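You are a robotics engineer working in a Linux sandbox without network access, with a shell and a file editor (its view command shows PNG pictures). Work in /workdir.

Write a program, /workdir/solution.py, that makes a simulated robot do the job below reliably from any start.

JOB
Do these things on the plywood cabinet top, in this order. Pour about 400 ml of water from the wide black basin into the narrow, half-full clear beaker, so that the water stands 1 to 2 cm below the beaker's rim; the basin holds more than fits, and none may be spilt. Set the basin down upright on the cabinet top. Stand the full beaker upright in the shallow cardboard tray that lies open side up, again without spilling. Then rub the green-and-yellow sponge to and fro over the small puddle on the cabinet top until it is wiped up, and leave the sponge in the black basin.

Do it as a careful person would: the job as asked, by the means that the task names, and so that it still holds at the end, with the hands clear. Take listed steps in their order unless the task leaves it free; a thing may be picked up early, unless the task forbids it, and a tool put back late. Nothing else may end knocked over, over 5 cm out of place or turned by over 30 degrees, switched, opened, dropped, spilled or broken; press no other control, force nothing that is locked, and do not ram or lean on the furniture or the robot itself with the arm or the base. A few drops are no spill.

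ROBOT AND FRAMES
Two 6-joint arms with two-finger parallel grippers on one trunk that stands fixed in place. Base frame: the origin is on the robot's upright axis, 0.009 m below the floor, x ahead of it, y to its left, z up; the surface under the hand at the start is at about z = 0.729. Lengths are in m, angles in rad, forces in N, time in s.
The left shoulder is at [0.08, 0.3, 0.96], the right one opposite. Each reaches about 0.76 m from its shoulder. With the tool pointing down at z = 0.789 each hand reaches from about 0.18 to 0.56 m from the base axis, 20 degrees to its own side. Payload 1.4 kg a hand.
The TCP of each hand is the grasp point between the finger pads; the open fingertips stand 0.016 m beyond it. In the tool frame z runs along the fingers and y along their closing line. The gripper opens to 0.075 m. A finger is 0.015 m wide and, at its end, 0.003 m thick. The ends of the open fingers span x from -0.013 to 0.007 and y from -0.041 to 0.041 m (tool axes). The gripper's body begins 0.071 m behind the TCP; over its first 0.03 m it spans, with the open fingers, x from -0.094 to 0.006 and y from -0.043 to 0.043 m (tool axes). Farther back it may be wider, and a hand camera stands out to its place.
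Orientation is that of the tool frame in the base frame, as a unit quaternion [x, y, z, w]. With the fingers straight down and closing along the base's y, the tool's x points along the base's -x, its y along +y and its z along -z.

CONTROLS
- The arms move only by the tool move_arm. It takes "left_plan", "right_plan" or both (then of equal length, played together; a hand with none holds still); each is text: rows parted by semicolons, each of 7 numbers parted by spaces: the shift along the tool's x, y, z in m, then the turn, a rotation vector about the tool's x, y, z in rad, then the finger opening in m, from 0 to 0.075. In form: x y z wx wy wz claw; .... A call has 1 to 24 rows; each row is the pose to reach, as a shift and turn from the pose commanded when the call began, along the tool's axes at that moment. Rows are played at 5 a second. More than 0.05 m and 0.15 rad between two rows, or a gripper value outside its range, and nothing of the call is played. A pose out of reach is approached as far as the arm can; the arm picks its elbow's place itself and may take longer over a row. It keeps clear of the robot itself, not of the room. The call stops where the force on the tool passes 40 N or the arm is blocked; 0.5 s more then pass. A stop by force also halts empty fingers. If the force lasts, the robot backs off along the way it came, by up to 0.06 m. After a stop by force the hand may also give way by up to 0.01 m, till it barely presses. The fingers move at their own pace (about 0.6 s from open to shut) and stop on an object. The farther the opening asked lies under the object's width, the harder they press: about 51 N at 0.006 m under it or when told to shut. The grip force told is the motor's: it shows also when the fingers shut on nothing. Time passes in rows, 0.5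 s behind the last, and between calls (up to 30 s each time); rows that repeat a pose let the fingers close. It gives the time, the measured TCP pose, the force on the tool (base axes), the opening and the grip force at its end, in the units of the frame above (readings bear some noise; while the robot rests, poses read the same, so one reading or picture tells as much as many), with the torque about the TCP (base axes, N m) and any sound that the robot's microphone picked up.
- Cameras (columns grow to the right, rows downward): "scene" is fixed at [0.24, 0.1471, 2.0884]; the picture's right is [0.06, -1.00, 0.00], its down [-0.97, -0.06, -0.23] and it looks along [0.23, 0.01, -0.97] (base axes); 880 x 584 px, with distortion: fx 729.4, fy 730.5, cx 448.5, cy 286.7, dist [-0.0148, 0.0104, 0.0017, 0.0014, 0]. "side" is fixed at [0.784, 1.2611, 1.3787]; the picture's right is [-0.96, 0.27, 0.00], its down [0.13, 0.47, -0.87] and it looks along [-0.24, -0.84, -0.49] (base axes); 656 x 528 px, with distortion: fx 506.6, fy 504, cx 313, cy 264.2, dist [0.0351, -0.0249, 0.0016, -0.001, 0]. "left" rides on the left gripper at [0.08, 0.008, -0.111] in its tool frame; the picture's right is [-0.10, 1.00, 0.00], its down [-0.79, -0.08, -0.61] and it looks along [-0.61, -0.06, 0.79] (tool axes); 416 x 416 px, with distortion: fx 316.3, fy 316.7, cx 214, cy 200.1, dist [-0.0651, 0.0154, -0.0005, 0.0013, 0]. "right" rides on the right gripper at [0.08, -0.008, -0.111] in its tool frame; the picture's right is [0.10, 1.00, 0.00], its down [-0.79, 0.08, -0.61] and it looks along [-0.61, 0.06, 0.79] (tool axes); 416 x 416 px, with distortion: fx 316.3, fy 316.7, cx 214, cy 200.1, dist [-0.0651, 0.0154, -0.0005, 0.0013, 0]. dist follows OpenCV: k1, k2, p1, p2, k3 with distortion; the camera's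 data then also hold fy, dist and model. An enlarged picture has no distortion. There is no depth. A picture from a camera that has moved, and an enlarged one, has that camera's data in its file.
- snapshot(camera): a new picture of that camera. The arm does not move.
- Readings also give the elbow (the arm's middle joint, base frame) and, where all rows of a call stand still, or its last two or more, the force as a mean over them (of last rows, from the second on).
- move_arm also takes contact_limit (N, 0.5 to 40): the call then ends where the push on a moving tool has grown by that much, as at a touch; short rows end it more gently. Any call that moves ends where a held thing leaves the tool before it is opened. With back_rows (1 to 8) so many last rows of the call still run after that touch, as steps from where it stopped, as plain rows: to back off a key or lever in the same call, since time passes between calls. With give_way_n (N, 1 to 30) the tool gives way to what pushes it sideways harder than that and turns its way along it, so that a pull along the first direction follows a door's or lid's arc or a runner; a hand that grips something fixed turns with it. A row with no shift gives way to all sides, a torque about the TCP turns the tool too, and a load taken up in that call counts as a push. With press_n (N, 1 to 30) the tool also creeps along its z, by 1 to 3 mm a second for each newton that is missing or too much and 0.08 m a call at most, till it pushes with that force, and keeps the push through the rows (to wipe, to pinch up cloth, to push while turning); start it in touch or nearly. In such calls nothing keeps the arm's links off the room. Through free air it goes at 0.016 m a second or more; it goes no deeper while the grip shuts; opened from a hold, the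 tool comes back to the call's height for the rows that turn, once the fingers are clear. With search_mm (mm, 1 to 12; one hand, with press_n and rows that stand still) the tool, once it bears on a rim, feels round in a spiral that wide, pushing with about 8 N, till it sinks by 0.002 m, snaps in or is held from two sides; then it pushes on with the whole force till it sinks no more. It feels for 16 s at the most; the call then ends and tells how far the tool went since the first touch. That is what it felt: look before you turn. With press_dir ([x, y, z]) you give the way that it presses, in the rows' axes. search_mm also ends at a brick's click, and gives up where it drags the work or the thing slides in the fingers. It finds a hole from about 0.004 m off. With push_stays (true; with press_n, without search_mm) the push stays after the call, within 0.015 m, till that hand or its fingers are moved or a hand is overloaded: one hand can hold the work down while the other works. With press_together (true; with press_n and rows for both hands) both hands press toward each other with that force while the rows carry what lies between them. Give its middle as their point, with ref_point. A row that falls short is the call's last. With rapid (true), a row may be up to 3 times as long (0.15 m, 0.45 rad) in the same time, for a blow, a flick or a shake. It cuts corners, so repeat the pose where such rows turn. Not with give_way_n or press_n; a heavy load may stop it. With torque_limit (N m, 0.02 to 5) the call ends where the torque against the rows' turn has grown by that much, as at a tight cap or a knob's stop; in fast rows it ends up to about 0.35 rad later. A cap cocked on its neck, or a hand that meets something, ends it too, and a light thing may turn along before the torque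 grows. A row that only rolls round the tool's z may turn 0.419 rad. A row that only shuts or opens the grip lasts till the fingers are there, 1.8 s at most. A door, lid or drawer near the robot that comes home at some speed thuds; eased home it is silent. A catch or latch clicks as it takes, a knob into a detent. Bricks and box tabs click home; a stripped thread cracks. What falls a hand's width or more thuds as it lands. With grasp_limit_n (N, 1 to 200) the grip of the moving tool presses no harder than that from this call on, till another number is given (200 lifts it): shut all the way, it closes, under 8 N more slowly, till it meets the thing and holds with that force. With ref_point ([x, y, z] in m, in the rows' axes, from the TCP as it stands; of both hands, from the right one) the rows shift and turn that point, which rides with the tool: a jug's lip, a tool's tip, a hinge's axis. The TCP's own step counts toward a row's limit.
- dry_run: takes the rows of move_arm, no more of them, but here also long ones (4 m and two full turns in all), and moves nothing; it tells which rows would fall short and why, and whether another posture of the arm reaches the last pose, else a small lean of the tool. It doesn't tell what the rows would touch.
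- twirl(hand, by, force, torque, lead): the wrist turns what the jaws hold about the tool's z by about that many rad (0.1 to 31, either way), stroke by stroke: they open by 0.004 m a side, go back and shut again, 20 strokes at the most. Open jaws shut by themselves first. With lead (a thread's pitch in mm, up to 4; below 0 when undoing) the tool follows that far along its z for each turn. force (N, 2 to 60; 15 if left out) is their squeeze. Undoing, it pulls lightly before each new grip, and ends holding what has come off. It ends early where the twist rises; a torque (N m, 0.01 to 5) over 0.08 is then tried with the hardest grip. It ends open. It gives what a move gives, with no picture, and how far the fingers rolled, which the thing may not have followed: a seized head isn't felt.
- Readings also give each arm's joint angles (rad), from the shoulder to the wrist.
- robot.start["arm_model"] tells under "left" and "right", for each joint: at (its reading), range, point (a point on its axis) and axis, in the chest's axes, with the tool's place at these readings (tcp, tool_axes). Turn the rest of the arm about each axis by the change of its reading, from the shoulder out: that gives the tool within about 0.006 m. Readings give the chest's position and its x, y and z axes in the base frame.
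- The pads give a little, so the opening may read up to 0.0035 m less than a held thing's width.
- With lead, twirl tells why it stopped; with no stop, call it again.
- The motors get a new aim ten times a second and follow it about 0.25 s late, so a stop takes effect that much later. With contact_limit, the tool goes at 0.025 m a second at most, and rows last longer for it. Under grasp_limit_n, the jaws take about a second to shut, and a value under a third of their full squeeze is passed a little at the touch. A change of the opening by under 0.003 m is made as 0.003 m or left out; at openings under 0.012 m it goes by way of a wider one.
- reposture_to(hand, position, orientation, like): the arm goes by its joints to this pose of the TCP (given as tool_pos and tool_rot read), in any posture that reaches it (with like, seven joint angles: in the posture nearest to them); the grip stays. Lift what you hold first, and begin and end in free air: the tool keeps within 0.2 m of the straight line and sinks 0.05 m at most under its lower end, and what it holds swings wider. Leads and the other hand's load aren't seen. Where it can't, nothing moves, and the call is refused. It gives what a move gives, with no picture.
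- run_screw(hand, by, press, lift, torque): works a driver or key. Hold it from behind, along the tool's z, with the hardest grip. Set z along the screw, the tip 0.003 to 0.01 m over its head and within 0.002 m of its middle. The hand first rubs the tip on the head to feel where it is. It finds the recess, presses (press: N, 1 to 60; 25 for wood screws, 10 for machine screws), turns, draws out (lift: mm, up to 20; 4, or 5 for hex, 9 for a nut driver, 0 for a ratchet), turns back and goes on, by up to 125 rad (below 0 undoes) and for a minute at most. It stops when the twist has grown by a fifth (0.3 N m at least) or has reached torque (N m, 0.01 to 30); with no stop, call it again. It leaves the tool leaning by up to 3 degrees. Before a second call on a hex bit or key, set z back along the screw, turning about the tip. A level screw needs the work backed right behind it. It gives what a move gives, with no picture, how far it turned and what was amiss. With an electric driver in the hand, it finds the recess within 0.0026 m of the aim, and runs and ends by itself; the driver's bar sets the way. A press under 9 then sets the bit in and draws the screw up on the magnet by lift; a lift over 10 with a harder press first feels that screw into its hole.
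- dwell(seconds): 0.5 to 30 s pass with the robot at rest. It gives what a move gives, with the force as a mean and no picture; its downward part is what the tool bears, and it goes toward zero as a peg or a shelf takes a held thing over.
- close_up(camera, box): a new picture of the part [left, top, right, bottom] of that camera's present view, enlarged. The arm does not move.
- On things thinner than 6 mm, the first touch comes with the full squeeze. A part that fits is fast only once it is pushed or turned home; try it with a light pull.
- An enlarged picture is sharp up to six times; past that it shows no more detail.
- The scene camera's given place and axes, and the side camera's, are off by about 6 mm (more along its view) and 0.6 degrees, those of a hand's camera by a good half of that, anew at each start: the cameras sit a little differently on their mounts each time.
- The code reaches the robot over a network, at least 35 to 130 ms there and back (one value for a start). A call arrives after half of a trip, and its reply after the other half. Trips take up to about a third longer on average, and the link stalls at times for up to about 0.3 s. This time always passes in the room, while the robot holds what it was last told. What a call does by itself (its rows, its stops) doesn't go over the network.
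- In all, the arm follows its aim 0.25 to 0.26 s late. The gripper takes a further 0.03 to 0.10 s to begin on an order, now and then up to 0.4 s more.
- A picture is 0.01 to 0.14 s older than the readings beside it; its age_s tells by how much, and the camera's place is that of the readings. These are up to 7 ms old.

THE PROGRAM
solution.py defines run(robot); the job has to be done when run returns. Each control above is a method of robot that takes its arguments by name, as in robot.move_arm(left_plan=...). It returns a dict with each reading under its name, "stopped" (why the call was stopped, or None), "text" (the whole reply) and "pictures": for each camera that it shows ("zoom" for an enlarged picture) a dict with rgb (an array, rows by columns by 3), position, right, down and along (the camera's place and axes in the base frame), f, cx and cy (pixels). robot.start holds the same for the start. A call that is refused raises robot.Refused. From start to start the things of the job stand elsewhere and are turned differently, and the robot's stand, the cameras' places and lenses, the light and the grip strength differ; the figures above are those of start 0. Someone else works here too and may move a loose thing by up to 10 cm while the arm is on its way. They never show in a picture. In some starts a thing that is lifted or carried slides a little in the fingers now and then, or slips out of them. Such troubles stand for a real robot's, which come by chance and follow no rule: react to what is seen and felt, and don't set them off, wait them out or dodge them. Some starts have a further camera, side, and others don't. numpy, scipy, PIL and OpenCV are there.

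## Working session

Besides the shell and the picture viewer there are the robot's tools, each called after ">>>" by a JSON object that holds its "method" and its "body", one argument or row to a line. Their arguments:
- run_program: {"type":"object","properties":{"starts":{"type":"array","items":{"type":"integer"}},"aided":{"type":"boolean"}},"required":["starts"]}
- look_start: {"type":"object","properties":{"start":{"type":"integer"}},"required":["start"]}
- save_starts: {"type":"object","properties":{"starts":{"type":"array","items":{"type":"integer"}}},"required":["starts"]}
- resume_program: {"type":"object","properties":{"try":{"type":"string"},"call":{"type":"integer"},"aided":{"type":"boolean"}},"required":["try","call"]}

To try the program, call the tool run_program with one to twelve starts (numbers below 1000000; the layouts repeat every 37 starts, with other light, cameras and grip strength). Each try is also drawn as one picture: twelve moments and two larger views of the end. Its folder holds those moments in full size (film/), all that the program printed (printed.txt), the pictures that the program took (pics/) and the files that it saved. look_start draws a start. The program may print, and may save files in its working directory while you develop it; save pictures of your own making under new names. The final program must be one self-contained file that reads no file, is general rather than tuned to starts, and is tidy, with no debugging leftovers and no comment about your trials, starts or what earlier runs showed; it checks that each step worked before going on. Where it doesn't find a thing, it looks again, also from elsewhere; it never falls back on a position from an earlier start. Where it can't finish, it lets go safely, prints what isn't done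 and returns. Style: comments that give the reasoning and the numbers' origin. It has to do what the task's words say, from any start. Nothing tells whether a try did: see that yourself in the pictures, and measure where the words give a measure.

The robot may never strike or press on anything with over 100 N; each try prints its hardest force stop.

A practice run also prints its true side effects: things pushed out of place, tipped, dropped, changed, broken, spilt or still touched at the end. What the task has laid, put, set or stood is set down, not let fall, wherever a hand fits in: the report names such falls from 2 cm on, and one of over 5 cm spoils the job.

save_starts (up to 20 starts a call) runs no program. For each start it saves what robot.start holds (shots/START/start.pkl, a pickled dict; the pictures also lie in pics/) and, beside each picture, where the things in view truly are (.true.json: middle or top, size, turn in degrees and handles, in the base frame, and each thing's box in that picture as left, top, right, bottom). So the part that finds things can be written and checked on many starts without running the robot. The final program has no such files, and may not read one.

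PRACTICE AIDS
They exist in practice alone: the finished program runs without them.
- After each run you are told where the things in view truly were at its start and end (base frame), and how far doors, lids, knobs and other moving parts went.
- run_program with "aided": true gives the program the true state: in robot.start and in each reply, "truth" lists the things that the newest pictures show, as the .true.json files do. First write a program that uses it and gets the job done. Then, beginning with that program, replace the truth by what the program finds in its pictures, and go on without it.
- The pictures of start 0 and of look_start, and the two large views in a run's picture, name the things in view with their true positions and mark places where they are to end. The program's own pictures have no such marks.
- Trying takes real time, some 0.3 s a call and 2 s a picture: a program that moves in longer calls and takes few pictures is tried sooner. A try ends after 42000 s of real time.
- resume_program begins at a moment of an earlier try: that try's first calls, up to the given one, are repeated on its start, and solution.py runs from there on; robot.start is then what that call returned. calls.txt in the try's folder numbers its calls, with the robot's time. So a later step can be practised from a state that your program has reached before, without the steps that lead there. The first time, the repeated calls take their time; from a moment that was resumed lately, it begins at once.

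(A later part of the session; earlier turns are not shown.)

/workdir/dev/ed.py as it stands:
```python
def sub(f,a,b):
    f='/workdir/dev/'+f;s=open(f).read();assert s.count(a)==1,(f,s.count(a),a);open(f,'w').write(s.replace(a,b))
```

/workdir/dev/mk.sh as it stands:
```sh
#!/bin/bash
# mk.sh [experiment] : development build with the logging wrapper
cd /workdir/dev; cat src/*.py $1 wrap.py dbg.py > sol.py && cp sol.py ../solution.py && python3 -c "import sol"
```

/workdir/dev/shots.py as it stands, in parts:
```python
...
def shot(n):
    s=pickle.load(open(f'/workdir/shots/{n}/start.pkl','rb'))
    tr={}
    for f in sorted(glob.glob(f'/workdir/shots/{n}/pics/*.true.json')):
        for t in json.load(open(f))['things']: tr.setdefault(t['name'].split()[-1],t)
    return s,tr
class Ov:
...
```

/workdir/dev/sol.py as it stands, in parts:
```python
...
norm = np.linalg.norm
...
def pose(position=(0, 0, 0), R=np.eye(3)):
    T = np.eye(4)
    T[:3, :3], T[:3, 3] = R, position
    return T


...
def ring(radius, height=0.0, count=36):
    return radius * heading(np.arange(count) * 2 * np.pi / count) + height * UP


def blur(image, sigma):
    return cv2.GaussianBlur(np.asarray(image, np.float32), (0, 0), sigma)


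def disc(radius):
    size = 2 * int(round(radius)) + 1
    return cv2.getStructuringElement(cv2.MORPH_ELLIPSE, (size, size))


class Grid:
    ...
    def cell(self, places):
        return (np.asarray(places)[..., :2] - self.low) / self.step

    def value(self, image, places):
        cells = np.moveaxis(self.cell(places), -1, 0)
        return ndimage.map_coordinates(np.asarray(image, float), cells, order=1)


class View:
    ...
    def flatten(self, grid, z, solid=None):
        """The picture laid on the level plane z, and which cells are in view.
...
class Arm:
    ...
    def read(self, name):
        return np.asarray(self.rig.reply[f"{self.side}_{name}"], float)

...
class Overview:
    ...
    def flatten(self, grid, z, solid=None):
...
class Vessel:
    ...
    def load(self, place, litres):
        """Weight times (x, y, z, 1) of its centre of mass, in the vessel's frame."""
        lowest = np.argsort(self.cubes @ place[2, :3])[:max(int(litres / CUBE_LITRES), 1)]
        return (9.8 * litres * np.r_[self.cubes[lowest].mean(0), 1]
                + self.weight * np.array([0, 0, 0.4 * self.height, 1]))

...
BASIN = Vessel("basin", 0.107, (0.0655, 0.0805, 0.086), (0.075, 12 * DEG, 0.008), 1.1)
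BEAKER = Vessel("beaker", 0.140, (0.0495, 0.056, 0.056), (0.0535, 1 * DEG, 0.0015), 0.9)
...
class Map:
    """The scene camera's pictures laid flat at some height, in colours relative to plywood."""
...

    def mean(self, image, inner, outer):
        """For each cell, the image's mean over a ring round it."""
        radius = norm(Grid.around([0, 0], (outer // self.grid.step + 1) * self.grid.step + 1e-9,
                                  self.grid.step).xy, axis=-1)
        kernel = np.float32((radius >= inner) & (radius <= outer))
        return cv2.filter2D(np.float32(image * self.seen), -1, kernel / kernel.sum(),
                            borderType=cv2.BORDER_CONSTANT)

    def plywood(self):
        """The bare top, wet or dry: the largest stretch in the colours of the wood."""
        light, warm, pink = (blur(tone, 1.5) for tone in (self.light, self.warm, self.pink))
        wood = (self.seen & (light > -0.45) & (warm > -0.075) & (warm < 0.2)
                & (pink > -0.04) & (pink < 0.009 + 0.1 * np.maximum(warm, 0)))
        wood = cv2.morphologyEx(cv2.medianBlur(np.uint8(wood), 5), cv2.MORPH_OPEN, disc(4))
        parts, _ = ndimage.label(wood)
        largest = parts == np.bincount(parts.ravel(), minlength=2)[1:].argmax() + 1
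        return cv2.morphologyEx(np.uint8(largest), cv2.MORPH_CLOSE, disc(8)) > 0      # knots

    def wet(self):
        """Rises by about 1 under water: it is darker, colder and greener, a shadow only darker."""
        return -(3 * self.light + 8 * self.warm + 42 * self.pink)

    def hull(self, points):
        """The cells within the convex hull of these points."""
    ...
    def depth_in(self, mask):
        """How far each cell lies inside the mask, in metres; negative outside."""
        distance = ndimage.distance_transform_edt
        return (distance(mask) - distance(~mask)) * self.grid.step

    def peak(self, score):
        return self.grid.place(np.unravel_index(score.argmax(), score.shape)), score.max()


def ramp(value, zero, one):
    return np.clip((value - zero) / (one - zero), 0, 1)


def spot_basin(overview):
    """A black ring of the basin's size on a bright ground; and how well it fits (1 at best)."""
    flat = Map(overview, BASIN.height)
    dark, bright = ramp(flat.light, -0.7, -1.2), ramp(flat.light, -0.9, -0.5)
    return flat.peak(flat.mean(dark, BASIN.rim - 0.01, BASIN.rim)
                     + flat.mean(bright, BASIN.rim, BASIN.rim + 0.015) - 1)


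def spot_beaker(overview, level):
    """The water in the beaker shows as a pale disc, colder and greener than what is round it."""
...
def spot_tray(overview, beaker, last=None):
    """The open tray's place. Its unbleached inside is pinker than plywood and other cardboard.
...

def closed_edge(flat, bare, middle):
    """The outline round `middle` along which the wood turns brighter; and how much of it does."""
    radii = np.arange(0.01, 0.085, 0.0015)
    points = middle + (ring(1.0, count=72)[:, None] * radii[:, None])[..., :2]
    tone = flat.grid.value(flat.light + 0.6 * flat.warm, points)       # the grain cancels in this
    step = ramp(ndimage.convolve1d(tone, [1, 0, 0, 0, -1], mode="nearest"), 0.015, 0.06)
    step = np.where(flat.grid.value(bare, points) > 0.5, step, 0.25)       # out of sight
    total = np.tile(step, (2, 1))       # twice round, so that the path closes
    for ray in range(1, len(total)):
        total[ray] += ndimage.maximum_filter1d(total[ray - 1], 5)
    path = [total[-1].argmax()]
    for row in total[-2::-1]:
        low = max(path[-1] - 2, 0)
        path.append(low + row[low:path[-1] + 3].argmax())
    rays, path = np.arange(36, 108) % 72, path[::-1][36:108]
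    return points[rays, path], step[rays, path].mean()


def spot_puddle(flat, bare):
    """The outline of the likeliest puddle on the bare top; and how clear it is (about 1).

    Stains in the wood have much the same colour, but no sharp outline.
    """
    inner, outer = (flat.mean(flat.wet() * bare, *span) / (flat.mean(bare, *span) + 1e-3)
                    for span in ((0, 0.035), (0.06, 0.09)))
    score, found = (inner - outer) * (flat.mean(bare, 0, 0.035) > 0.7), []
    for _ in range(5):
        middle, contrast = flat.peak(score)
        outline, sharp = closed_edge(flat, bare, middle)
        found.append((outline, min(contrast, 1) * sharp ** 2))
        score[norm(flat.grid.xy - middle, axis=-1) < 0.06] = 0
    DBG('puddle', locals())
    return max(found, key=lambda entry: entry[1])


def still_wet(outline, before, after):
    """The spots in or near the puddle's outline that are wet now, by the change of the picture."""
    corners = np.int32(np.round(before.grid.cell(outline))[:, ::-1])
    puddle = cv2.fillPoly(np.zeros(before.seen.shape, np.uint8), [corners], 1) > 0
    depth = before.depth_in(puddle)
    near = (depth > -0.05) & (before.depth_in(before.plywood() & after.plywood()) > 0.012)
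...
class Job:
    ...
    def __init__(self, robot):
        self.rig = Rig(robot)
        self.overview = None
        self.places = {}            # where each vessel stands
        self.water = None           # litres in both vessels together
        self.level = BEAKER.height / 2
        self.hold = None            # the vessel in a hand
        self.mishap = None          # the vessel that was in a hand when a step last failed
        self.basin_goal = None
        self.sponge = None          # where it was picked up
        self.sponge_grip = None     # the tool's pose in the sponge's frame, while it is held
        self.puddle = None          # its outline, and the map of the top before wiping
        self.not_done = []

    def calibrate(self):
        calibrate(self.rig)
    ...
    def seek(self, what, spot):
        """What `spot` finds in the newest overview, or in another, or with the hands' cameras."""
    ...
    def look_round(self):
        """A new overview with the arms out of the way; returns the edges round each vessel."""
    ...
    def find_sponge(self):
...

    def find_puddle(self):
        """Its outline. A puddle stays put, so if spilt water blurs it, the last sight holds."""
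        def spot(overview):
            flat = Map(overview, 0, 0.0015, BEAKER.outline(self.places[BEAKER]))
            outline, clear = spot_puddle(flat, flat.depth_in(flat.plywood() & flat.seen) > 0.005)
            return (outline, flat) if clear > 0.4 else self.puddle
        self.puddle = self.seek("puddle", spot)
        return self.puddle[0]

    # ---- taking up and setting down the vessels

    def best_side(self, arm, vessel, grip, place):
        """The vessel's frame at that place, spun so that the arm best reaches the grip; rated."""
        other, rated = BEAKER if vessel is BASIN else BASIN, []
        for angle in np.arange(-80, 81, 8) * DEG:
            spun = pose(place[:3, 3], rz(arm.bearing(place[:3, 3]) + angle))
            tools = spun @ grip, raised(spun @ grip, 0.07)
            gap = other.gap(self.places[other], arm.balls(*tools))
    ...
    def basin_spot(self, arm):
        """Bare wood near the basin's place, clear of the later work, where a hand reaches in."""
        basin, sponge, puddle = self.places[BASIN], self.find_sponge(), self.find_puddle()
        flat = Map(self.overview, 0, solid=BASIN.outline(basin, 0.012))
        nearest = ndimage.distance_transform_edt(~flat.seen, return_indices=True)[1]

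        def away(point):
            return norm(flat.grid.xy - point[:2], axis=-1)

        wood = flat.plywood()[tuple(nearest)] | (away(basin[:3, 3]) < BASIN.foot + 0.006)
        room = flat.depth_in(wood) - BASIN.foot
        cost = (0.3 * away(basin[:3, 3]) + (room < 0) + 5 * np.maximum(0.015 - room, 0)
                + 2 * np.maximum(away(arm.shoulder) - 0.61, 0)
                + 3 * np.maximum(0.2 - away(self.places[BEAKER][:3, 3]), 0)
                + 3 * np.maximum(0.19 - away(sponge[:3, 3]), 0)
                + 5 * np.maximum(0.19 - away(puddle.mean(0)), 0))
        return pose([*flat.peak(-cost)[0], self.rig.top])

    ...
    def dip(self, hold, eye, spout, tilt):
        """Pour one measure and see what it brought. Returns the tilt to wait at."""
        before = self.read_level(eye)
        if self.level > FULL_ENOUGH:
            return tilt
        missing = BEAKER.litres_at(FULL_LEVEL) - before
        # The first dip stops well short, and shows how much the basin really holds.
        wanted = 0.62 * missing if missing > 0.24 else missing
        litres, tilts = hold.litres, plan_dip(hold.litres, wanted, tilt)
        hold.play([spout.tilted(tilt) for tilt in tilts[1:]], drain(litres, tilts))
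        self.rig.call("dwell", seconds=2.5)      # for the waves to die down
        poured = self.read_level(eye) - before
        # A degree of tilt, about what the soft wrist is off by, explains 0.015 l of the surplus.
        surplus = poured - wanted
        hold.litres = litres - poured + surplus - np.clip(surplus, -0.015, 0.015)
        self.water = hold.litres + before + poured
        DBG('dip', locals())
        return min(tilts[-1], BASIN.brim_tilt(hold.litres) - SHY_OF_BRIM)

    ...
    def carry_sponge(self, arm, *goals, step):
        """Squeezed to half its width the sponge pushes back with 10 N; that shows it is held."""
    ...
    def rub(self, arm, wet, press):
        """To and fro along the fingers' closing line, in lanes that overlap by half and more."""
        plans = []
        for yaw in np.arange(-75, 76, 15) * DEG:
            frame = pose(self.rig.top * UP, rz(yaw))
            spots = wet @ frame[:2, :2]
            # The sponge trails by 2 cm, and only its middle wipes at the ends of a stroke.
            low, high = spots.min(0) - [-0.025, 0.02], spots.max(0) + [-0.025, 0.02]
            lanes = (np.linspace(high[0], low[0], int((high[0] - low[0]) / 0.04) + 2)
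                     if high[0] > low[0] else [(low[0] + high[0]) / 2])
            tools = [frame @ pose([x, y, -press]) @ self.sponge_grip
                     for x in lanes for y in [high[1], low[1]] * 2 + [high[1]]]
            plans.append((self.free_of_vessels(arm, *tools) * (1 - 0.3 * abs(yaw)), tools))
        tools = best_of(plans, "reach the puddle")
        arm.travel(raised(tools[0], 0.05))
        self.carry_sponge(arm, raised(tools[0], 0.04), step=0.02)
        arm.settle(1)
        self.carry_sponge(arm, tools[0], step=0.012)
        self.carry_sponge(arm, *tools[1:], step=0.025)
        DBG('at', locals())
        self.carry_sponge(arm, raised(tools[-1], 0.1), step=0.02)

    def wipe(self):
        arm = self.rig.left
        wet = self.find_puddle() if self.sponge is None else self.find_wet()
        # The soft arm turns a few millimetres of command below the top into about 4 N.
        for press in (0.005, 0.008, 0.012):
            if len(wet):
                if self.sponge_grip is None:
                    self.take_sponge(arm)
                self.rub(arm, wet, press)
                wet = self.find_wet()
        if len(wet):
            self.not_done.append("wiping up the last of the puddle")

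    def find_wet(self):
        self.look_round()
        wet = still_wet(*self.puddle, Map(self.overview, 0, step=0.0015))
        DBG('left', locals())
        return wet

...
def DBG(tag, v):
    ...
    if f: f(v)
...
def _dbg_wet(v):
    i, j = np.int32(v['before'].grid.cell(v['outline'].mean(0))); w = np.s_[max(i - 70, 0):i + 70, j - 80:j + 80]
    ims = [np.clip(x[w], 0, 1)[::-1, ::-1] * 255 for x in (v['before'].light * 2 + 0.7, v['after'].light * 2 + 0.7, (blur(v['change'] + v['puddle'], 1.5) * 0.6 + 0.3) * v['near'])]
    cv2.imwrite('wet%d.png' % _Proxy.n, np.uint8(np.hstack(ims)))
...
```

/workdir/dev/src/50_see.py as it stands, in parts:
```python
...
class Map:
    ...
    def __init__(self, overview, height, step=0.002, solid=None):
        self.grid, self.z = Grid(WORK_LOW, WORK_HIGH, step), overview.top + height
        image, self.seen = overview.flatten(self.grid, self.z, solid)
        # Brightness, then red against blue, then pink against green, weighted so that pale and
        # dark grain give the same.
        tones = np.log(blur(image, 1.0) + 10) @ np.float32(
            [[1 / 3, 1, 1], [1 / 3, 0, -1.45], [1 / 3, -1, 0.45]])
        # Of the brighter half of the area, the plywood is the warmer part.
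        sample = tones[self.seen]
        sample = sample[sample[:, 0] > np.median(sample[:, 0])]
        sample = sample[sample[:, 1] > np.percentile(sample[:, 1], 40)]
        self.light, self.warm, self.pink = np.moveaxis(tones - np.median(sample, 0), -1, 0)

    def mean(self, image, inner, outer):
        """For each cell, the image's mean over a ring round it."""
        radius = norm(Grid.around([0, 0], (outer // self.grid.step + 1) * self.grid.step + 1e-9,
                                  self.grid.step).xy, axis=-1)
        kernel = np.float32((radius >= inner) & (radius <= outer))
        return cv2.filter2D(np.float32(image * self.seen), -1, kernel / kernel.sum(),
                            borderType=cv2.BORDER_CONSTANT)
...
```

View /workdir/dev/sh0.png

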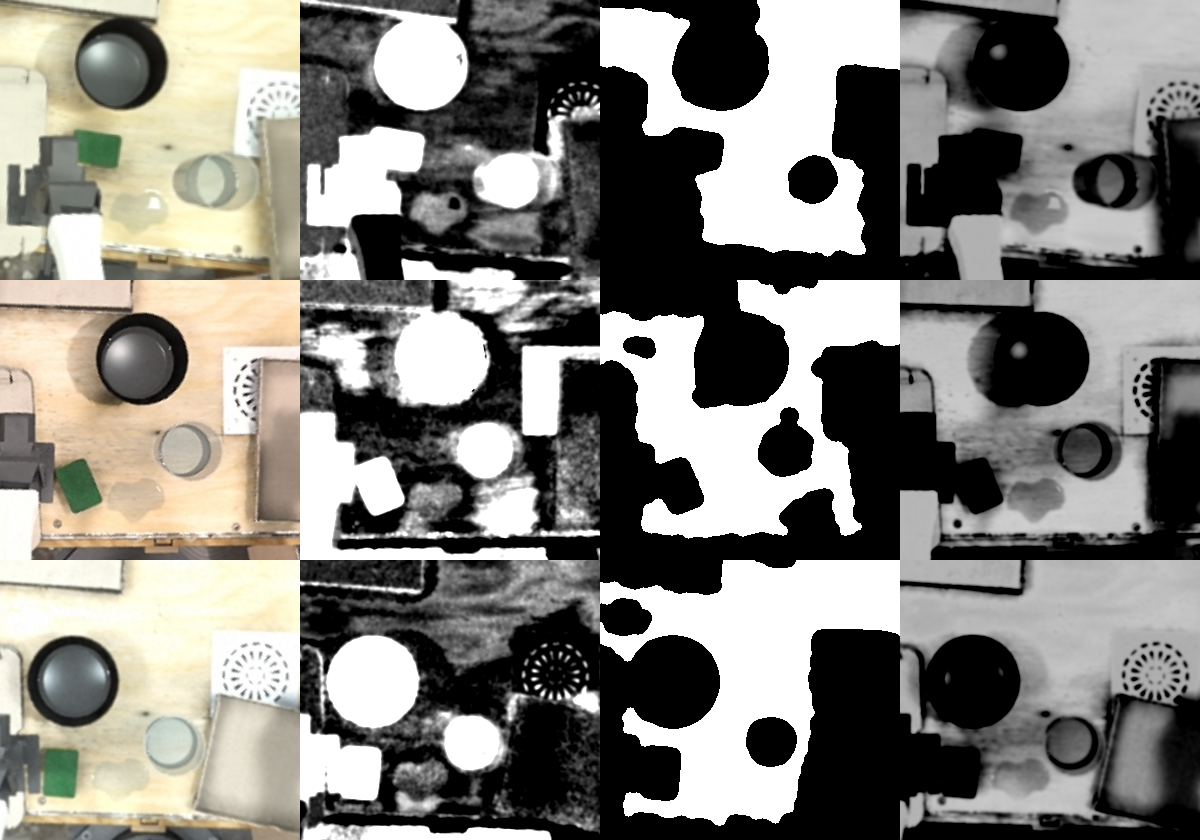

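```bash
cd /workdir/dev; cat > p.py <<'E'
from ed import sub
f='src/50_see.py'
sub(f,'''-1, 0)

    def mean(self''','''-1, 0)
        self.tone = self.light + 0.6 * self.warm        # the grain cancels in this
        self.glaring = blur(image[..., 0], 1.5) > 248   # with its red cut off, wood looks greenish

    def mean(self''')
sub(f,'''                & (pink > -0.04) & (pink''','''                & ((pink > -0.04) | self.glaring) & (pink''')
sub(f,'''    def wet(self):
        """Rises by about 1 under water: it is darker, colder and greener, a shadow only darker."""
        return -(3 * self.light + 8 * self.warm + 42 * self.pink)

''','')
s=open(f).read()
s=s[:s.index('def closed_edge')]+'''def closed_edge(flat, bare, middle):
    """The outline round `middle` along which the wood turns brighter; and how much of it does."""
    radii = np.arange(0.015, 0.09, 0.0015)
    points = middle + (ring(1.0, count=72)[:, None] * radii[:, None])[..., :2]
    tone = flat.grid.value(flat.tone, points)
    # A shore is a step both over 6 mm and over 18 mm; a streak in the grain only the first.
    step = np.minimum(*(ndimage.convolve1d(tone, np.r_[1, np.zeros(gap), -1], mode="nearest")
                        for gap in (3, 11)))
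    step = np.where(flat.grid.value(bare, points) > 0.5, ramp(step, 0.015, 0.05), 0.25)
    total = np.tile(step, (2, 1))       # twice round, so that the path closes
    for ray in range(1, len(total)):
        total[ray] += ndimage.maximum_filter1d(total[ray - 1], 7)
    path = [total[-1].argmax()]
    for row in total[-2::-1]:
        low = max(path[-1] - 3, 0)
        path.append(low + row[low:path[-1] + 4].argmax())
    rays, path = np.arange(36, 108) % 72, path[::-1][36:108]
    return points[rays, path], step[rays, path].mean()


def spot_puddle(flat):
    """The outline of the likeliest puddle on the bare top; and how clear it is (1 at best).

    Water darkens the wood by a tenth. So do stains and shadows, but they have no sharp outline
    all round.
    """
    bare, tone = flat.depth_in(flat.plywood() & flat.seen) > 0.005, np.maximum(flat.tone, -0.25)
    inner, outer = (flat.mean(tone * bare, *span) / (flat.mean(bare, *span) + 1e-3)
                    for span in ((0, 0.04), (0.05, 0.075)))
    score, found = (outer - inner) * (flat.mean(bare, 0, 0.035) > 0.8), []
    for _ in range(12):
        middle, _ = flat.peak(score)
        found.append(closed_edge(flat, bare, middle))
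        score[norm(flat.grid.xy - middle, axis=-1) < 0.03] = 0
    DBG('puddle', locals())
    return max(found, key=lambda entry: entry[1])


def still_wet(outline, before, after):
    """The spots in or near the puddle's outline that are wet now, by the change of the picture."""
    corners = np.int32(np.round(before.grid.cell(outline))[:, ::-1])
    puddle = cv2.fillPoly(np.zeros(before.seen.shape, np.uint8), [corners], 1) > 0
    depth = before.depth_in(puddle)
    near = (depth > -0.05) & (before.depth_in(before.plywood() & after.plywood()) > 0.012)
    shore = near & (depth < -0.005) & (depth > -0.02)
    was, now = (np.median(flat.tone[shore]) - blur(flat.tone, 1.5) for flat in (before, after))
    full = max(np.median(was[puddle]), 0.05)       # how much the water darkens the wood
    # A spot has to be dark as well, or a reflection that has gone would count as new water.
    wet = np.uint8(near & ((now - was) / full + blur(puddle, 1.5) > 0.6) & (now > 0.3 * full))
    DBG('wet', locals())
    return before.grid.xy[cv2.morphologyEx(wet, cv2.MORPH_OPEN, disc(3)) > 0]
'''
open(f,'w').write(s)
f='src/70_job.py'
s=open(f).read()
a,b=s.index('    def find_puddle'),s.index('    # ---- taking up')
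s=s[:a]+'''    def sight_puddle(self, overview):
        """Its outline. A puddle stays put, so if spilt water blurs it, the last sight holds."""
        outline, clear = spot_puddle(Map(overview, 0, 0.0015, BEAKER.outline(self.places[BEAKER])))
        if clear > 0.7:
            self.puddle = outline
        return self.puddle

'''+s[b:]
open(f,'w').write(s)
sub(f,"basin, sponge, puddle = self.places[BASIN], self.find_sponge(), self.find_puddle()","basin, sponge = self.places[BASIN], self.find_sponge()")
sub(f,'''sponge[:3, 3]), 0)
                + 5 * np.maximum(0.19 - away(puddle.mean(0)), 0))
''','''sponge[:3, 3]), 0))
        if self.sight_puddle(self.overview) is not None:
            cost += 5 * np.maximum(0.19 - away(self.puddle.mean(0)), 0)
''')
sub(f,'''        wet = self.find_puddle() if self.sponge is None else self.find_wet()
''','''        if self.rubbed:
            wet = self.find_wet()
        else:
            self.look_round()
            self.unwiped = Map(self.overview, 0, 0.0015)
            wet = self.seek("puddle", self.sight_puddle)
''')
sub(f,"still_wet(*self.puddle, Map(self.overview, 0, step=0.0015))","still_wet(self.puddle, self.unwiped, Map(self.overview, 0, 0.0015))")
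sub(f,'''        self.carry_sponge(arm, *tools[1:], step=0.025)
''','''        self.rubbed = True
        self.carry_sponge(arm, *tools[1:], step=0.025)
''')
sub(f,'''# its outline, and the map of the top before wiping
''','''# its outline
        self.unwiped = None         # the map of the top before wiping
        self.rubbed = False
''')
sub('dbg.py',"(blur(v['change'] + v['puddle'], 1.5) * 0.6 + 0.3)","(((v['now'] - v['was']) / v['full'] + blur(v['puddle'], 1.5)) * 0.6 + 0.3)")
E
python3 p.py; ./mk.sh
cat > t_pu.py <<'E'
import pickle,glob,json,sys,time
from sol import *
P=json.load(open('pud.json'))
for red in map(float,sys.argv[1:]):
  R=[];S=[]
  for f in sorted(glob.glob('ov/*.pkl')):
    s=int(f[3:-4]);o=pickle.load(open(f,'rb'));r=[];F=[]
    if red:
        flat=Map(o[0][0],0,.004);k=red/np.median(o[0][0].flatten(flat.grid,flat.z)[0][flat.plywood()][:,0])
        for ov,_ in o:
            for t in ov.tiles: t.rgb=np.uint8(np.clip(t.rgb*k,0,255))
    for ov,b in o:
        flat=Map(ov,0,.0015,BEAKER.outline(b));out,c=spot_puddle(flat);F.append((out,flat))
        r.append(c*(1 if norm(out.mean(0)-P[str(s%37)][:2])<.025 else -1))
    r+=[len(still_wet(F[1][0],F[1][1],F[k][1]))*.0225 for k in (0,2)]
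    R.append(r);S.append(s)
  R=np.array(R);S=np.array(S);print('red',red)
  for k,name in enumerate(('first','before','after','wet still')):
    i=np.argsort(R[:,k])[:5];print('  ',name,[(int(S[j]),round(float(R[j,k]),2)) for j in i])
  print('   wet after',[(int(s),round(float(w))) for s,w in zip(S,R[:,4]) if w])
E
(timeout 570 python3 t_pu.py 0 180 > /tmp/a.txt 2>&1 & timeout 570 python3 t_pu.py 258 270 > /tmp/b.txt 2>&1; wait); cat /tmp/a.txt /tmp/b.txt
```

```text
red 0.0
   first [(30, 0.79), (14, 0.81), (15, 0.82), (36, 0.88), (17, 0.89)]
   before [(36, 0.88), (8, 0.9), (7, 0.9), (15, 0.91), (14, 0.91)]
   after [(18, -0.71), (14, -0.71), (16, -0.71), (20, -0.7), (32, -0.7)]
   wet still [(30, 45.18), (17, 57.82), (22, 61.2), (14, 61.4), (15, 62.12)]
   wet after [(0, 66), (11, 68), (13, 67), (3, 68), (33, 66), (4, 65), (5, 64)]
red 180.0
   first [(30, 0.79), (14, 0.81), (15, 0.82), (36, 0.88), (17, 0.89)]
   before [(36, 0.88), (8, 0.9), (7, 0.9), (15, 0.91), (14, 0.91)]
   after [(14, -0.71), (18, -0.71), (20, -0.7), (32, -0.7), (17, -0.7)]
   wet still [(30, 45.83), (17, 57.76), (22, 61.2), (14, 61.47), (15, 61.96)]
   wet after [(0, 67), (11, 68), (13, 67), (3, 68), (33, 66), (4, 65), (5, 64)]
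numpy/_core/fromnumeric.py:3860: RuntimeWarning: Mean of empty slice.
  return _methods._mean(a, axis=axis, dtype=dtype,
numpy/_core/_methods.py:144: RuntimeWarning: invalid value encountered in divide
  ret = ret.dtype.type(ret / rcount)
/workdir/dev/sol.py:1815: RuntimeWarning: invalid value encountered in cast
  cv2.imwrite('wet%d.png' % _Proxy.n, np.uint8(np.hstack(ims)))
red 258.0
   first [(24, -0.96), (27, -0.91), (36, -0.81), (32, -0.71), (13, -0.6)]
   before [(24, -0.88), (36, -0.76), (13, -0.6), (17, -0.47), (16, -0.3)]
   after [(24, -0.87), (7, -0.75), (20, -0.73), (32, -0.72), (36, -0.7)]
   wet still [(31, 1.3), (5, 1.75), (34, 3.35), (3, 6.23), (13, 6.28)]
   wet after [(0, 67), (11, 67), (13, 5), (16, 11), (17, 20), (24, 18), (3, 11), (31, 1), (33, 66), (34, 4), (36, 13), (4, 66), (5, 2)]
red 270.0
   first [(36, -0.92), (13, -0.9), (24, -0.87), (27, -0.85), (4, -0.84)]
   before [(36, -0.9), (24, -0.85), (4, -0.84), (21, -0.74), (23, -0.71)]
   after [(27, -0.89), (36, -0.87), (24, -0.85), (4, -0.83), (21, -0.73)]
   wet still [(11, 0.0), (13, 0.0), (14, 0.0), (16, 0.0), (20, 0.0)]
   wet after [(0, 8), (1, 23), (12, 22), (13, 16), (15, 1), (17, 1), (18, 46), (21, 25), (23, 20), (24, 16), (26, 10), (27, 26), (28, 18), (3, 9), (31, 23), (32, 28), (33, 13), (34, 1), (36, 26), (4, 7), (6, 25), (7, 12), (8, 12)]
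```

```bash
cd /workdir/dev; cat > p.py <<'E'
from ed import sub
f='src/50_see.py'
s=open(f).read()
a,b=s.index("        # Of the brighter half of the area"),s.index("    def mean(self")
s=s[:a]+'''        # Of the brighter half of the area, the plywood is the warmer part.
        wood = self.seen & (tones[..., 0] > np.median(tones[self.seen, 0]))
        wood &= tones[..., 1] > np.percentile(tones[wood, 1], 40)
        # Where the camera cuts off the red, wood turns greenish; that tells how much is missing.
        red = blur(image[..., 0], 1.0)
        glaring = red > max(249, np.percentile(red[wood], 3))
        lost = (np.median(tones[wood & ~glaring, 2]) - tones[..., 2]) * glaring
        tones += np.dstack([np.maximum(lost, 0) / 3, np.maximum(lost, 0), lost])
        self.light, self.warm, self.pink = np.moveaxis(tones - np.median(tones[wood], 0), -1, 0)
        self.tone = self.light + 0.6 * self.warm        # the grain cancels in this

'''+s[b:]
open(f,'w').write(s)
sub(f,"((pink > -0.04) | self.glaring)","(pink > -0.04)")
sub(f,"radii = np.arange(0.015, 0.09, 0.0015)","radii = np.arange(0.02, 0.09, 0.0015)")
sub('t_pu.py',"P=json","import sol;sol.DBG=lambda *a:0\nP=json")
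sub('t_pu.py',"if w])","if w and s not in (0,11,13,3,4,5,33)])")
E
python3 p.py; ./mk.sh; rm -f wet*.png
(timeout 570 python3 t_pu.py 0 250 > /tmp/a.txt 2>&1 & timeout 570 python3 t_pu.py 258 266 > /tmp/b.txt 2>&1; wait); cat /tmp/a.txt /tmp/b.txt | grep -v -i "warn\|return\|ret ="
```

```text
red 0.0
   first [(30, 0.79), (14, 0.81), (15, 0.82), (36, 0.88), (17, 0.89)]
   before [(36, 0.88), (8, 0.9), (7, 0.9), (14, 0.91), (15, 0.91)]
   after [(32, -0.7), (16, -0.7), (20, -0.7), (26, -0.7), (34, -0.7)]
   wet still [(30, 45.49), (17, 56.34), (14, 60.84), (22, 60.86), (15, 61.58)]
   wet after []
red 250.0
   first [(13, -0.71), (14, 0.8), (15, 0.82), (36, 0.88), (30, 0.88)]
   before [(36, 0.88), (13, 0.89), (8, 0.9), (14, 0.9), (7, 0.91)]
   after [(20, -0.71), (34, -0.71), (32, -0.71), (26, -0.7), (17, -0.7)]
   wet still [(30, 45.92), (17, 57.96), (14, 60.07), (22, 60.93), (15, 62.12)]
   wet after []
red 258.0
   first [(24, -0.84), (32, -0.72), (13, -0.59), (36, 0.79), (30, 0.79)]
   before [(13, 0.65), (36, 0.79), (27, 0.89), (24, 0.9), (8, 0.9)]
   after [(24, -0.77), (36, -0.73), (32, -0.72), (20, -0.71), (17, -0.7)]
   wet still [(30, 45.27), (17, 58.27), (13, 59.11), (14, 59.47), (22, 61.2)]
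   wet after [(18, 2)]
red 266.0
   first [(4, -0.89), (1, -0.85), (24, -0.84), (18, -0.83), (31, -0.83)]
   before [(36, -0.89), (18, -0.88), (4, -0.88), (27, -0.77), (24, -0.75)]
   after [(18, -0.91), (4, -0.9), (36, -0.89), (27, -0.78), (24, -0.78)]
   wet still [(13, 1.17), (32, 21.2), (31, 23.58), (24, 27.7), (4, 29.16)]
   wet after [(1, 2), (12, 10), (18, 34), (22, 2), (24, 26), (27, 34), (31, 20), (32, 21), (36, 31)]
```

```bash
cd /workdir/dev; sed -i 's/if clear > 0.7:/if clear > 0.77:        # a knot in the wood comes to 0.7/' src/70_job.py; ./mk.sh
cat > t_o.py <<'E'
import pickle,glob,json,sys,time,sol
from sol import *
sol.DBG=lambda *a:0;ref={}
for red in (0,180,250,258):
  R=[];S=[]
  for f in sorted(glob.glob('ov/*.pkl')):
    s=int(f[3:-4]);o=pickle.load(open(f,'rb'))[:2];r=[]
    if red:
        flat=Map(o[0][0],0,.004);k=red/np.median(o[0][0].flatten(flat.grid,flat.z)[0][flat.plywood()][:,0])
        for ov,_ in o:
            for t in ov.tiles: t.rgb=np.uint8(np.clip(t.rgb*k,0,255))
    for i,(ov,b) in enumerate(o):
        t,ft=spot_tray(ov,b)
        for j,(p,c) in enumerate((spot_basin(ov),spot_beaker(ov,(.07,.125)[i]),(t[:2,3],ft))):
            r.append(c*(1 if norm(p-ref.setdefault((s,i,j),b[:2,3] if j==1 else p))<.018 else -1))
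    R.append(r);S.append(s)
  R=np.array(R);print('red',red,[(n,[(S[j],round(float(R[j,k]),2)) for j in np.argsort(R[:,k])[:2]]) for k,n in enumerate(('ba','be','tr')*2)],flush=True)
E
cat > t_all.py <<'E'
from shots import *
from sol import *
import os,sys
P=json.load(open('pud.json'));R=[]
for n in sorted(map(int,os.listdir('/workdir/shots'))):
    st,tr=shot(n);ov=Ov(st,tr);bk=pose([*tr['beaker']['centre'][:2],ov.top])
    out,c=spot_puddle(Map(ov,0,.0015,BEAKER.outline(bk)));e=norm(out.mean(0)-P.get(str(n%37),out.mean(0))[:2])
    if c<.8 or e>.025 or n in (33,42,53,58): R.append('%d:%.2f%s'%(n,c,'' if e<.025 else out.mean(0).round(2)))
print(*R)
E
(timeout 570 python3 t_o.py > /tmp/a.txt 2>&1 & timeout 570 python3 t_all.py > /tmp/b.txt 2>&1; wait); cat /tmp/a.txt /tmp/b.txt
```

```text
red 0 [('ba', [(15, 0.73), (0, 0.75)]), ('be', [(23, 0.63), (20, 0.73)]), ('tr', [(23, 0.58), (4, 0.62)]), ('ba', [(15, 0.73), (34, 0.77)]), ('be', [(23, 0.64), (34, 0.66)]), ('tr', [(23, 0.46), (13, 0.52)])]
red 180 [('ba', [(15, 0.72), (0, 0.75)]), ('be', [(23, 0.63), (20, 0.74)]), ('tr', [(23, 0.59), (4, 0.63)]), ('ba', [(15, 0.72), (34, 0.77)]), ('be', [(23, 0.64), (34, 0.66)]), ('tr', [(23, 0.46), (13, 0.52)])]
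red 250 [('ba', [(15, 0.73), (0, 0.76)]), ('be', [(23, 0.65), (20, 0.72)]), ('tr', [(13, -0.53), (23, 0.63)]), ('ba', [(15, 0.73), (34, 0.77)]), ('be', [(23, 0.64), (34, 0.65)]), ('tr', [(13, -0.54), (23, 0.49)])]
red 258 [('ba', [(15, 0.73), (0, 0.75)]), ('be', [(23, 0.65), (20, 0.7)]), ('tr', [(13, -0.28), (23, 0.64)]), ('ba', [(15, 0.73), (34, 0.78)]), ('be', [(23, 0.64), (34, 0.64)]), ('tr', [(13, -0.27), (23, 0.49)])]
12:0.57[0.45 0.15] 30:0.49[0.67 0.19] 32:0.68[0.72 0.45] 33:0.90 42:1.00 49:0.46[0.61 0.14] 53:0.97 57:0.56[0.37 0.16] 58:0.88 63:0.65[0.75 0.44] 67:0.55[0.5  0.11] 69:0.62[0.73 0.44] 73:0.79
```

```bash
cd /workdir/dev; cat > p.py <<'E'
from ed import sub
f='src/50_see.py'
sub(f,'''        lost = (np.median(tones[wood & ~glaring, 2]) - tones[..., 2]) * glaring
        tones += np.dstack([np.maximum(lost, 0) / 3, np.maximum(lost, 0), lost])
''','''        lost = np.maximum(np.median(tones[wood & ~glaring, 2]) - tones[..., 2], 0) * glaring
        tones += np.dstack([lost / 3, lost, lost])
''')
E
python3 p.py; ./mk.sh
cat > t_v.py <<'E'
import pickle
from sol import *
rows=[];g=lambda x:np.dstack([np.clip(x,0,1)*255]*3)
for red in (0,250):
    ov,b=pickle.load(open('ov/13.pkl','rb'))[0]
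    flat=Map(ov,0,.004);k=red/np.median(ov.flatten(flat.grid,flat.z)[0][flat.plywood()][:,0])
    if red:
        for t in ov.tiles: t.rgb=np.uint8(np.clip(t.rgb*k,0,255))
    flat=Map(ov,0,.004);im,_=ov.flatten(flat.grid,flat.z);print(k,spot_tray(ov,b)[0][:2,3],spot_tray(ov,b)[1])
    rows.append(np.hstack([a[::-1,::-1] for a in (im[...,::-1],g(flat.pink*10+.5),g(flat.plywood()*1.))]))
cv2.imwrite('sh0.png',np.uint8(np.vstack(rows)))
E
python3 t_v.py; (timeout 500 python3 t_pu.py 258 > /tmp/a.txt 2>&1 & timeout 500 python3 t_all.py > /tmp/b.txt 2>&1; wait); cat /tmp/a.txt /tmp/b.txt
```

```text
0.0 [ 0.504 -0.384] 0.7017834
1.1025094 [0.948 0.44 ] 0.3383827
red 258.0
   first [(13, -0.36), (36, 0.79), (30, 0.79), (14, 0.8), (15, 0.81)]
   before [(13, -0.4), (36, 0.87), (27, 0.89), (24, 0.9), (8, 0.9)]
   after [(24, -0.77), (32, -0.72), (20, -0.71), (17, -0.7), (34, -0.7)]
   wet still [(13, 4.63), (30, 45.27), (17, 58.27), (14, 59.47), (22, 61.2)]
   wet after [(18, 2)]
12:0.57[0.45 0.15] 30:0.49[0.67 0.19] 32:0.68[0.72 0.45] 33:0.90 42:1.00 49:0.46[0.61 0.14] 53:0.97 57:0.56[0.37 0.16] 58:0.88 63:0.65[0.75 0.44] 67:0.55[0.5  0.11] 69:0.62[0.73 0.44] 73:0.79
```

View /workdir/dev/sh0.png

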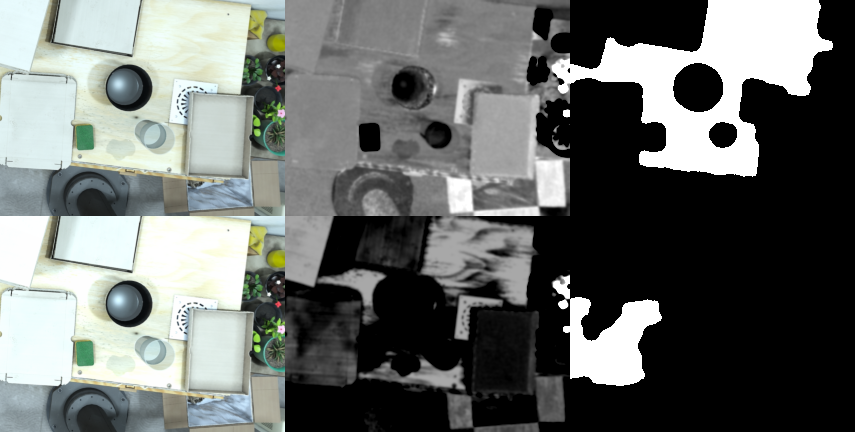

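```bash
cd /workdir/dev; cat > p.py <<'E'
f='src/50_see.py'
s=open(f).read()
a,b=s.index("        tones = np.log(blur(image, 1.0) + 10)"),s.index("        self.light, self.warm, self.pink =")
s=s[:a]+'''        mix = np.float32([[1 / 3, 1, 1], [1 / 3, 0, -1.45], [1 / 3, -1, 0.45]])
        image = blur(image, 1.0)
        tones = np.log(image + 10) @ mix
        # Of the brighter half of the area, the plywood is the warmer part.
        wood = self.seen & (tones[..., 0] > np.median(tones[self.seen, 0]))
        wood &= tones[..., 1] > np.percentile(tones[wood, 1], 40)
        # Where the camera cuts off red or green at 255, the wood's hue tells how much is missing.
        cut = image[..., :2] > max(249, np.percentile(image[wood].max(-1), 3))
        hue = tones[..., 2:] - np.median(tones[wood & ~cut.any(-1), 2])
        tones += (cut * np.maximum(-hue / mix[:2, 2], 0)) @ mix[:2]
'''+s[b:]
open(f,'w').write(s)
E
python3 p.py; ./mk.sh; sed -i 's/(0,180,250,258)/(0,250,258)/' t_o.py
(timeout 570 python3 t_pu.py 0 250 258 > /tmp/a.txt 2>&1 & (timeout 400 python3 t_o.py; python3 t_all.py) > /tmp/b.txt 2>&1; wait); cat /tmp/a.txt /tmp/b.txt
```

```text
red 0.0
   first [(30, 0.79), (14, 0.81), (15, 0.82), (36, 0.88), (17, 0.89)]
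   before [(36, 0.88), (8, 0.9), (7, 0.9), (14, 0.91), (15, 0.91)]
   after [(32, -0.7), (16, -0.7), (20, -0.7), (26, -0.7), (34, -0.7)]
   wet still [(30, 45.49), (17, 56.34), (14, 60.84), (22, 60.86), (15, 61.58)]
   wet after []
red 250.0
   first [(13, -0.89), (14, 0.8), (15, 0.82), (36, 0.88), (30, 0.88)]
   before [(36, 0.88), (8, 0.9), (14, 0.9), (7, 0.91), (15, 0.91)]
   after [(20, -0.71), (34, -0.71), (32, -0.71), (26, -0.7), (17, -0.7)]
   wet still [(30, 45.92), (17, 57.96), (14, 60.07), (22, 60.93), (15, 62.12)]
   wet after []
red 258.0
   first [(13, -0.9), (24, -0.85), (32, -0.72), (30, 0.79), (36, 0.79)]
   before [(13, -0.9), (36, 0.8), (27, 0.89), (8, 0.9), (14, 0.91)]
   after [(13, -0.9), (24, -0.77), (36, -0.74), (32, -0.72), (20, -0.71)]
   wet still [(13, 23.51), (30, 45.27), (17, 58.27), (14, 59.47), (22, 61.2)]
   wet after [(18, 2)]
red 0 [('ba', [(15, 0.73), (0, 0.75)]), ('be', [(23, 0.63), (20, 0.73)]), ('tr', [(23, 0.58), (4, 0.62)]), ('ba', [(15, 0.73), (34, 0.77)]), ('be', [(23, 0.64), (34, 0.66)]), ('tr', [(23, 0.46), (13, 0.53)])]
red 250 [('ba', [(15, 0.73), (0, 0.76)]), ('be', [(23, 0.65), (20, 0.72)]), ('tr', [(23, 0.63), (7, 0.67)]), ('ba', [(15, 0.73), (34, 0.77)]), ('be', [(23, 0.64), (34, 0.65)]), ('tr', [(23, 0.49), (13, 0.49)])]
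red 258 [('ba', [(15, 0.73), (0, 0.75)]), ('be', [(23, 0.65), (20, 0.7)]), ('tr', [(13, 0.29), (23, 0.64)]), ('ba', [(15, 0.73), (34, 0.78)]), ('be', [(23, 0.64), (34, 0.64)]), ('tr', [(13, 0.33), (23, 0.49)])]
12:0.57[0.45 0.15] 30:0.49[0.67 0.19] 32:0.68[0.72 0.45] 33:0.90 42:1.00 49:0.46[0.61 0.14] 53:0.97 57:0.56[0.37 0.16] 58:0.88 63:0.65[0.75 0.44] 67:0.55[0.5  0.11] 69:0.62[0.73 0.44] 73:0.79
```

```bash
cd /workdir/dev; cat > p.py <<'E'
from ed import sub
f='src/50_see.py'
sub(f,"the largest stretch in the colours","the large stretches in the colours")
sub(f,'''        largest = parts == np.bincount(parts.ravel(), minlength=2)[1:].argmax() + 1
        return cv2.morphologyEx(np.uint8(largest), cv2.MORPH_CLOSE, disc(8)) > 0      # knots
''','''        sizes = np.bincount(parts.ravel(), weights=wood.ravel())
        large = np.uint8(sizes[parts] > sizes.max() / 4)
        return cv2.morphologyEx(large, cv2.MORPH_CLOSE, disc(8)) > 0      # knots
''')
f='src/70_job.py'
sub(f,'''        # A degree of tilt, about what the soft wrist is off by, explains 0.015 l of the surplus.
        surplus = poured - wanted
        hold.litres = litres - poured + surplus - np.clip(surplus, -0.015, 0.015)
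''','''        # A surplus comes mostly of more water than was seen, else of the soft wrist's stray tilt.
        hold.litres = litres - poured + 0.6 * (poured - wanted)
''')
E
python3 p.py; ./mk.sh
cat > t_dk.py <<'E'
from shots import *
from sol import *
R=[]
for n in range(37,80):
    st,tr=shot(n);ov=Ov(st,tr);flat=Map(ov,0,.003);im,_=ov.flatten(flat.grid,flat.z);c=np.median(im[flat.plywood()],0);R.append((n,*c,c[0]/c[1],c[2]/c[1]))
R=np.array(R)
for k in (1,4,5): print(R[np.argsort(R[:,k])[[0,-1]]].round(2).tolist())
E
(timeout 500 python3 t_pu.py 0 258 > /tmp/a.txt 2>&1 & python3 t_dk.py > /tmp/b.txt; wait); cat /tmp/a.txt /tmp/b.txt
```

```text
red 0.0
   first [(30, 0.79), (14, 0.81), (15, 0.82), (36, 0.88), (17, 0.89)]
   before [(36, 0.88), (8, 0.9), (7, 0.9), (14, 0.91), (15, 0.91)]
   after [(32, -0.7), (16, -0.7), (20, -0.7), (26, -0.7), (34, -0.7)]
   wet still [(30, 45.49), (17, 56.34), (14, 60.84), (22, 60.86), (15, 61.58)]
   wet after []
red 258.0
   first [(13, -0.9), (24, -0.85), (32, -0.72), (30, 0.79), (36, 0.79)]
   before [(13, -0.9), (36, 0.8), (27, 0.89), (8, 0.9), (14, 0.91)]
   after [(13, -0.9), (24, -0.77), (36, -0.74), (32, -0.72), (20, -0.71)]
   wet still [(13, 23.51), (30, 45.27), (17, 58.27), (14, 59.47), (22, 61.2)]
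   wet after [(18, 2)]
[[76.0, 179.58, 179.76, 157.19, 1.0, 0.87], [58.0, 252.31, 249.66, 224.55, 1.01, 0.9]]
[[45.0, 200.08, 202.34, 186.1, 0.99, 0.92], [53.0, 251.25, 220.88, 186.72, 1.14, 0.85]]
[[37.0, 232.63, 213.49, 172.18, 1.09, 0.81], [73.0, 222.99, 214.51, 198.39, 1.04, 0.92]]
```

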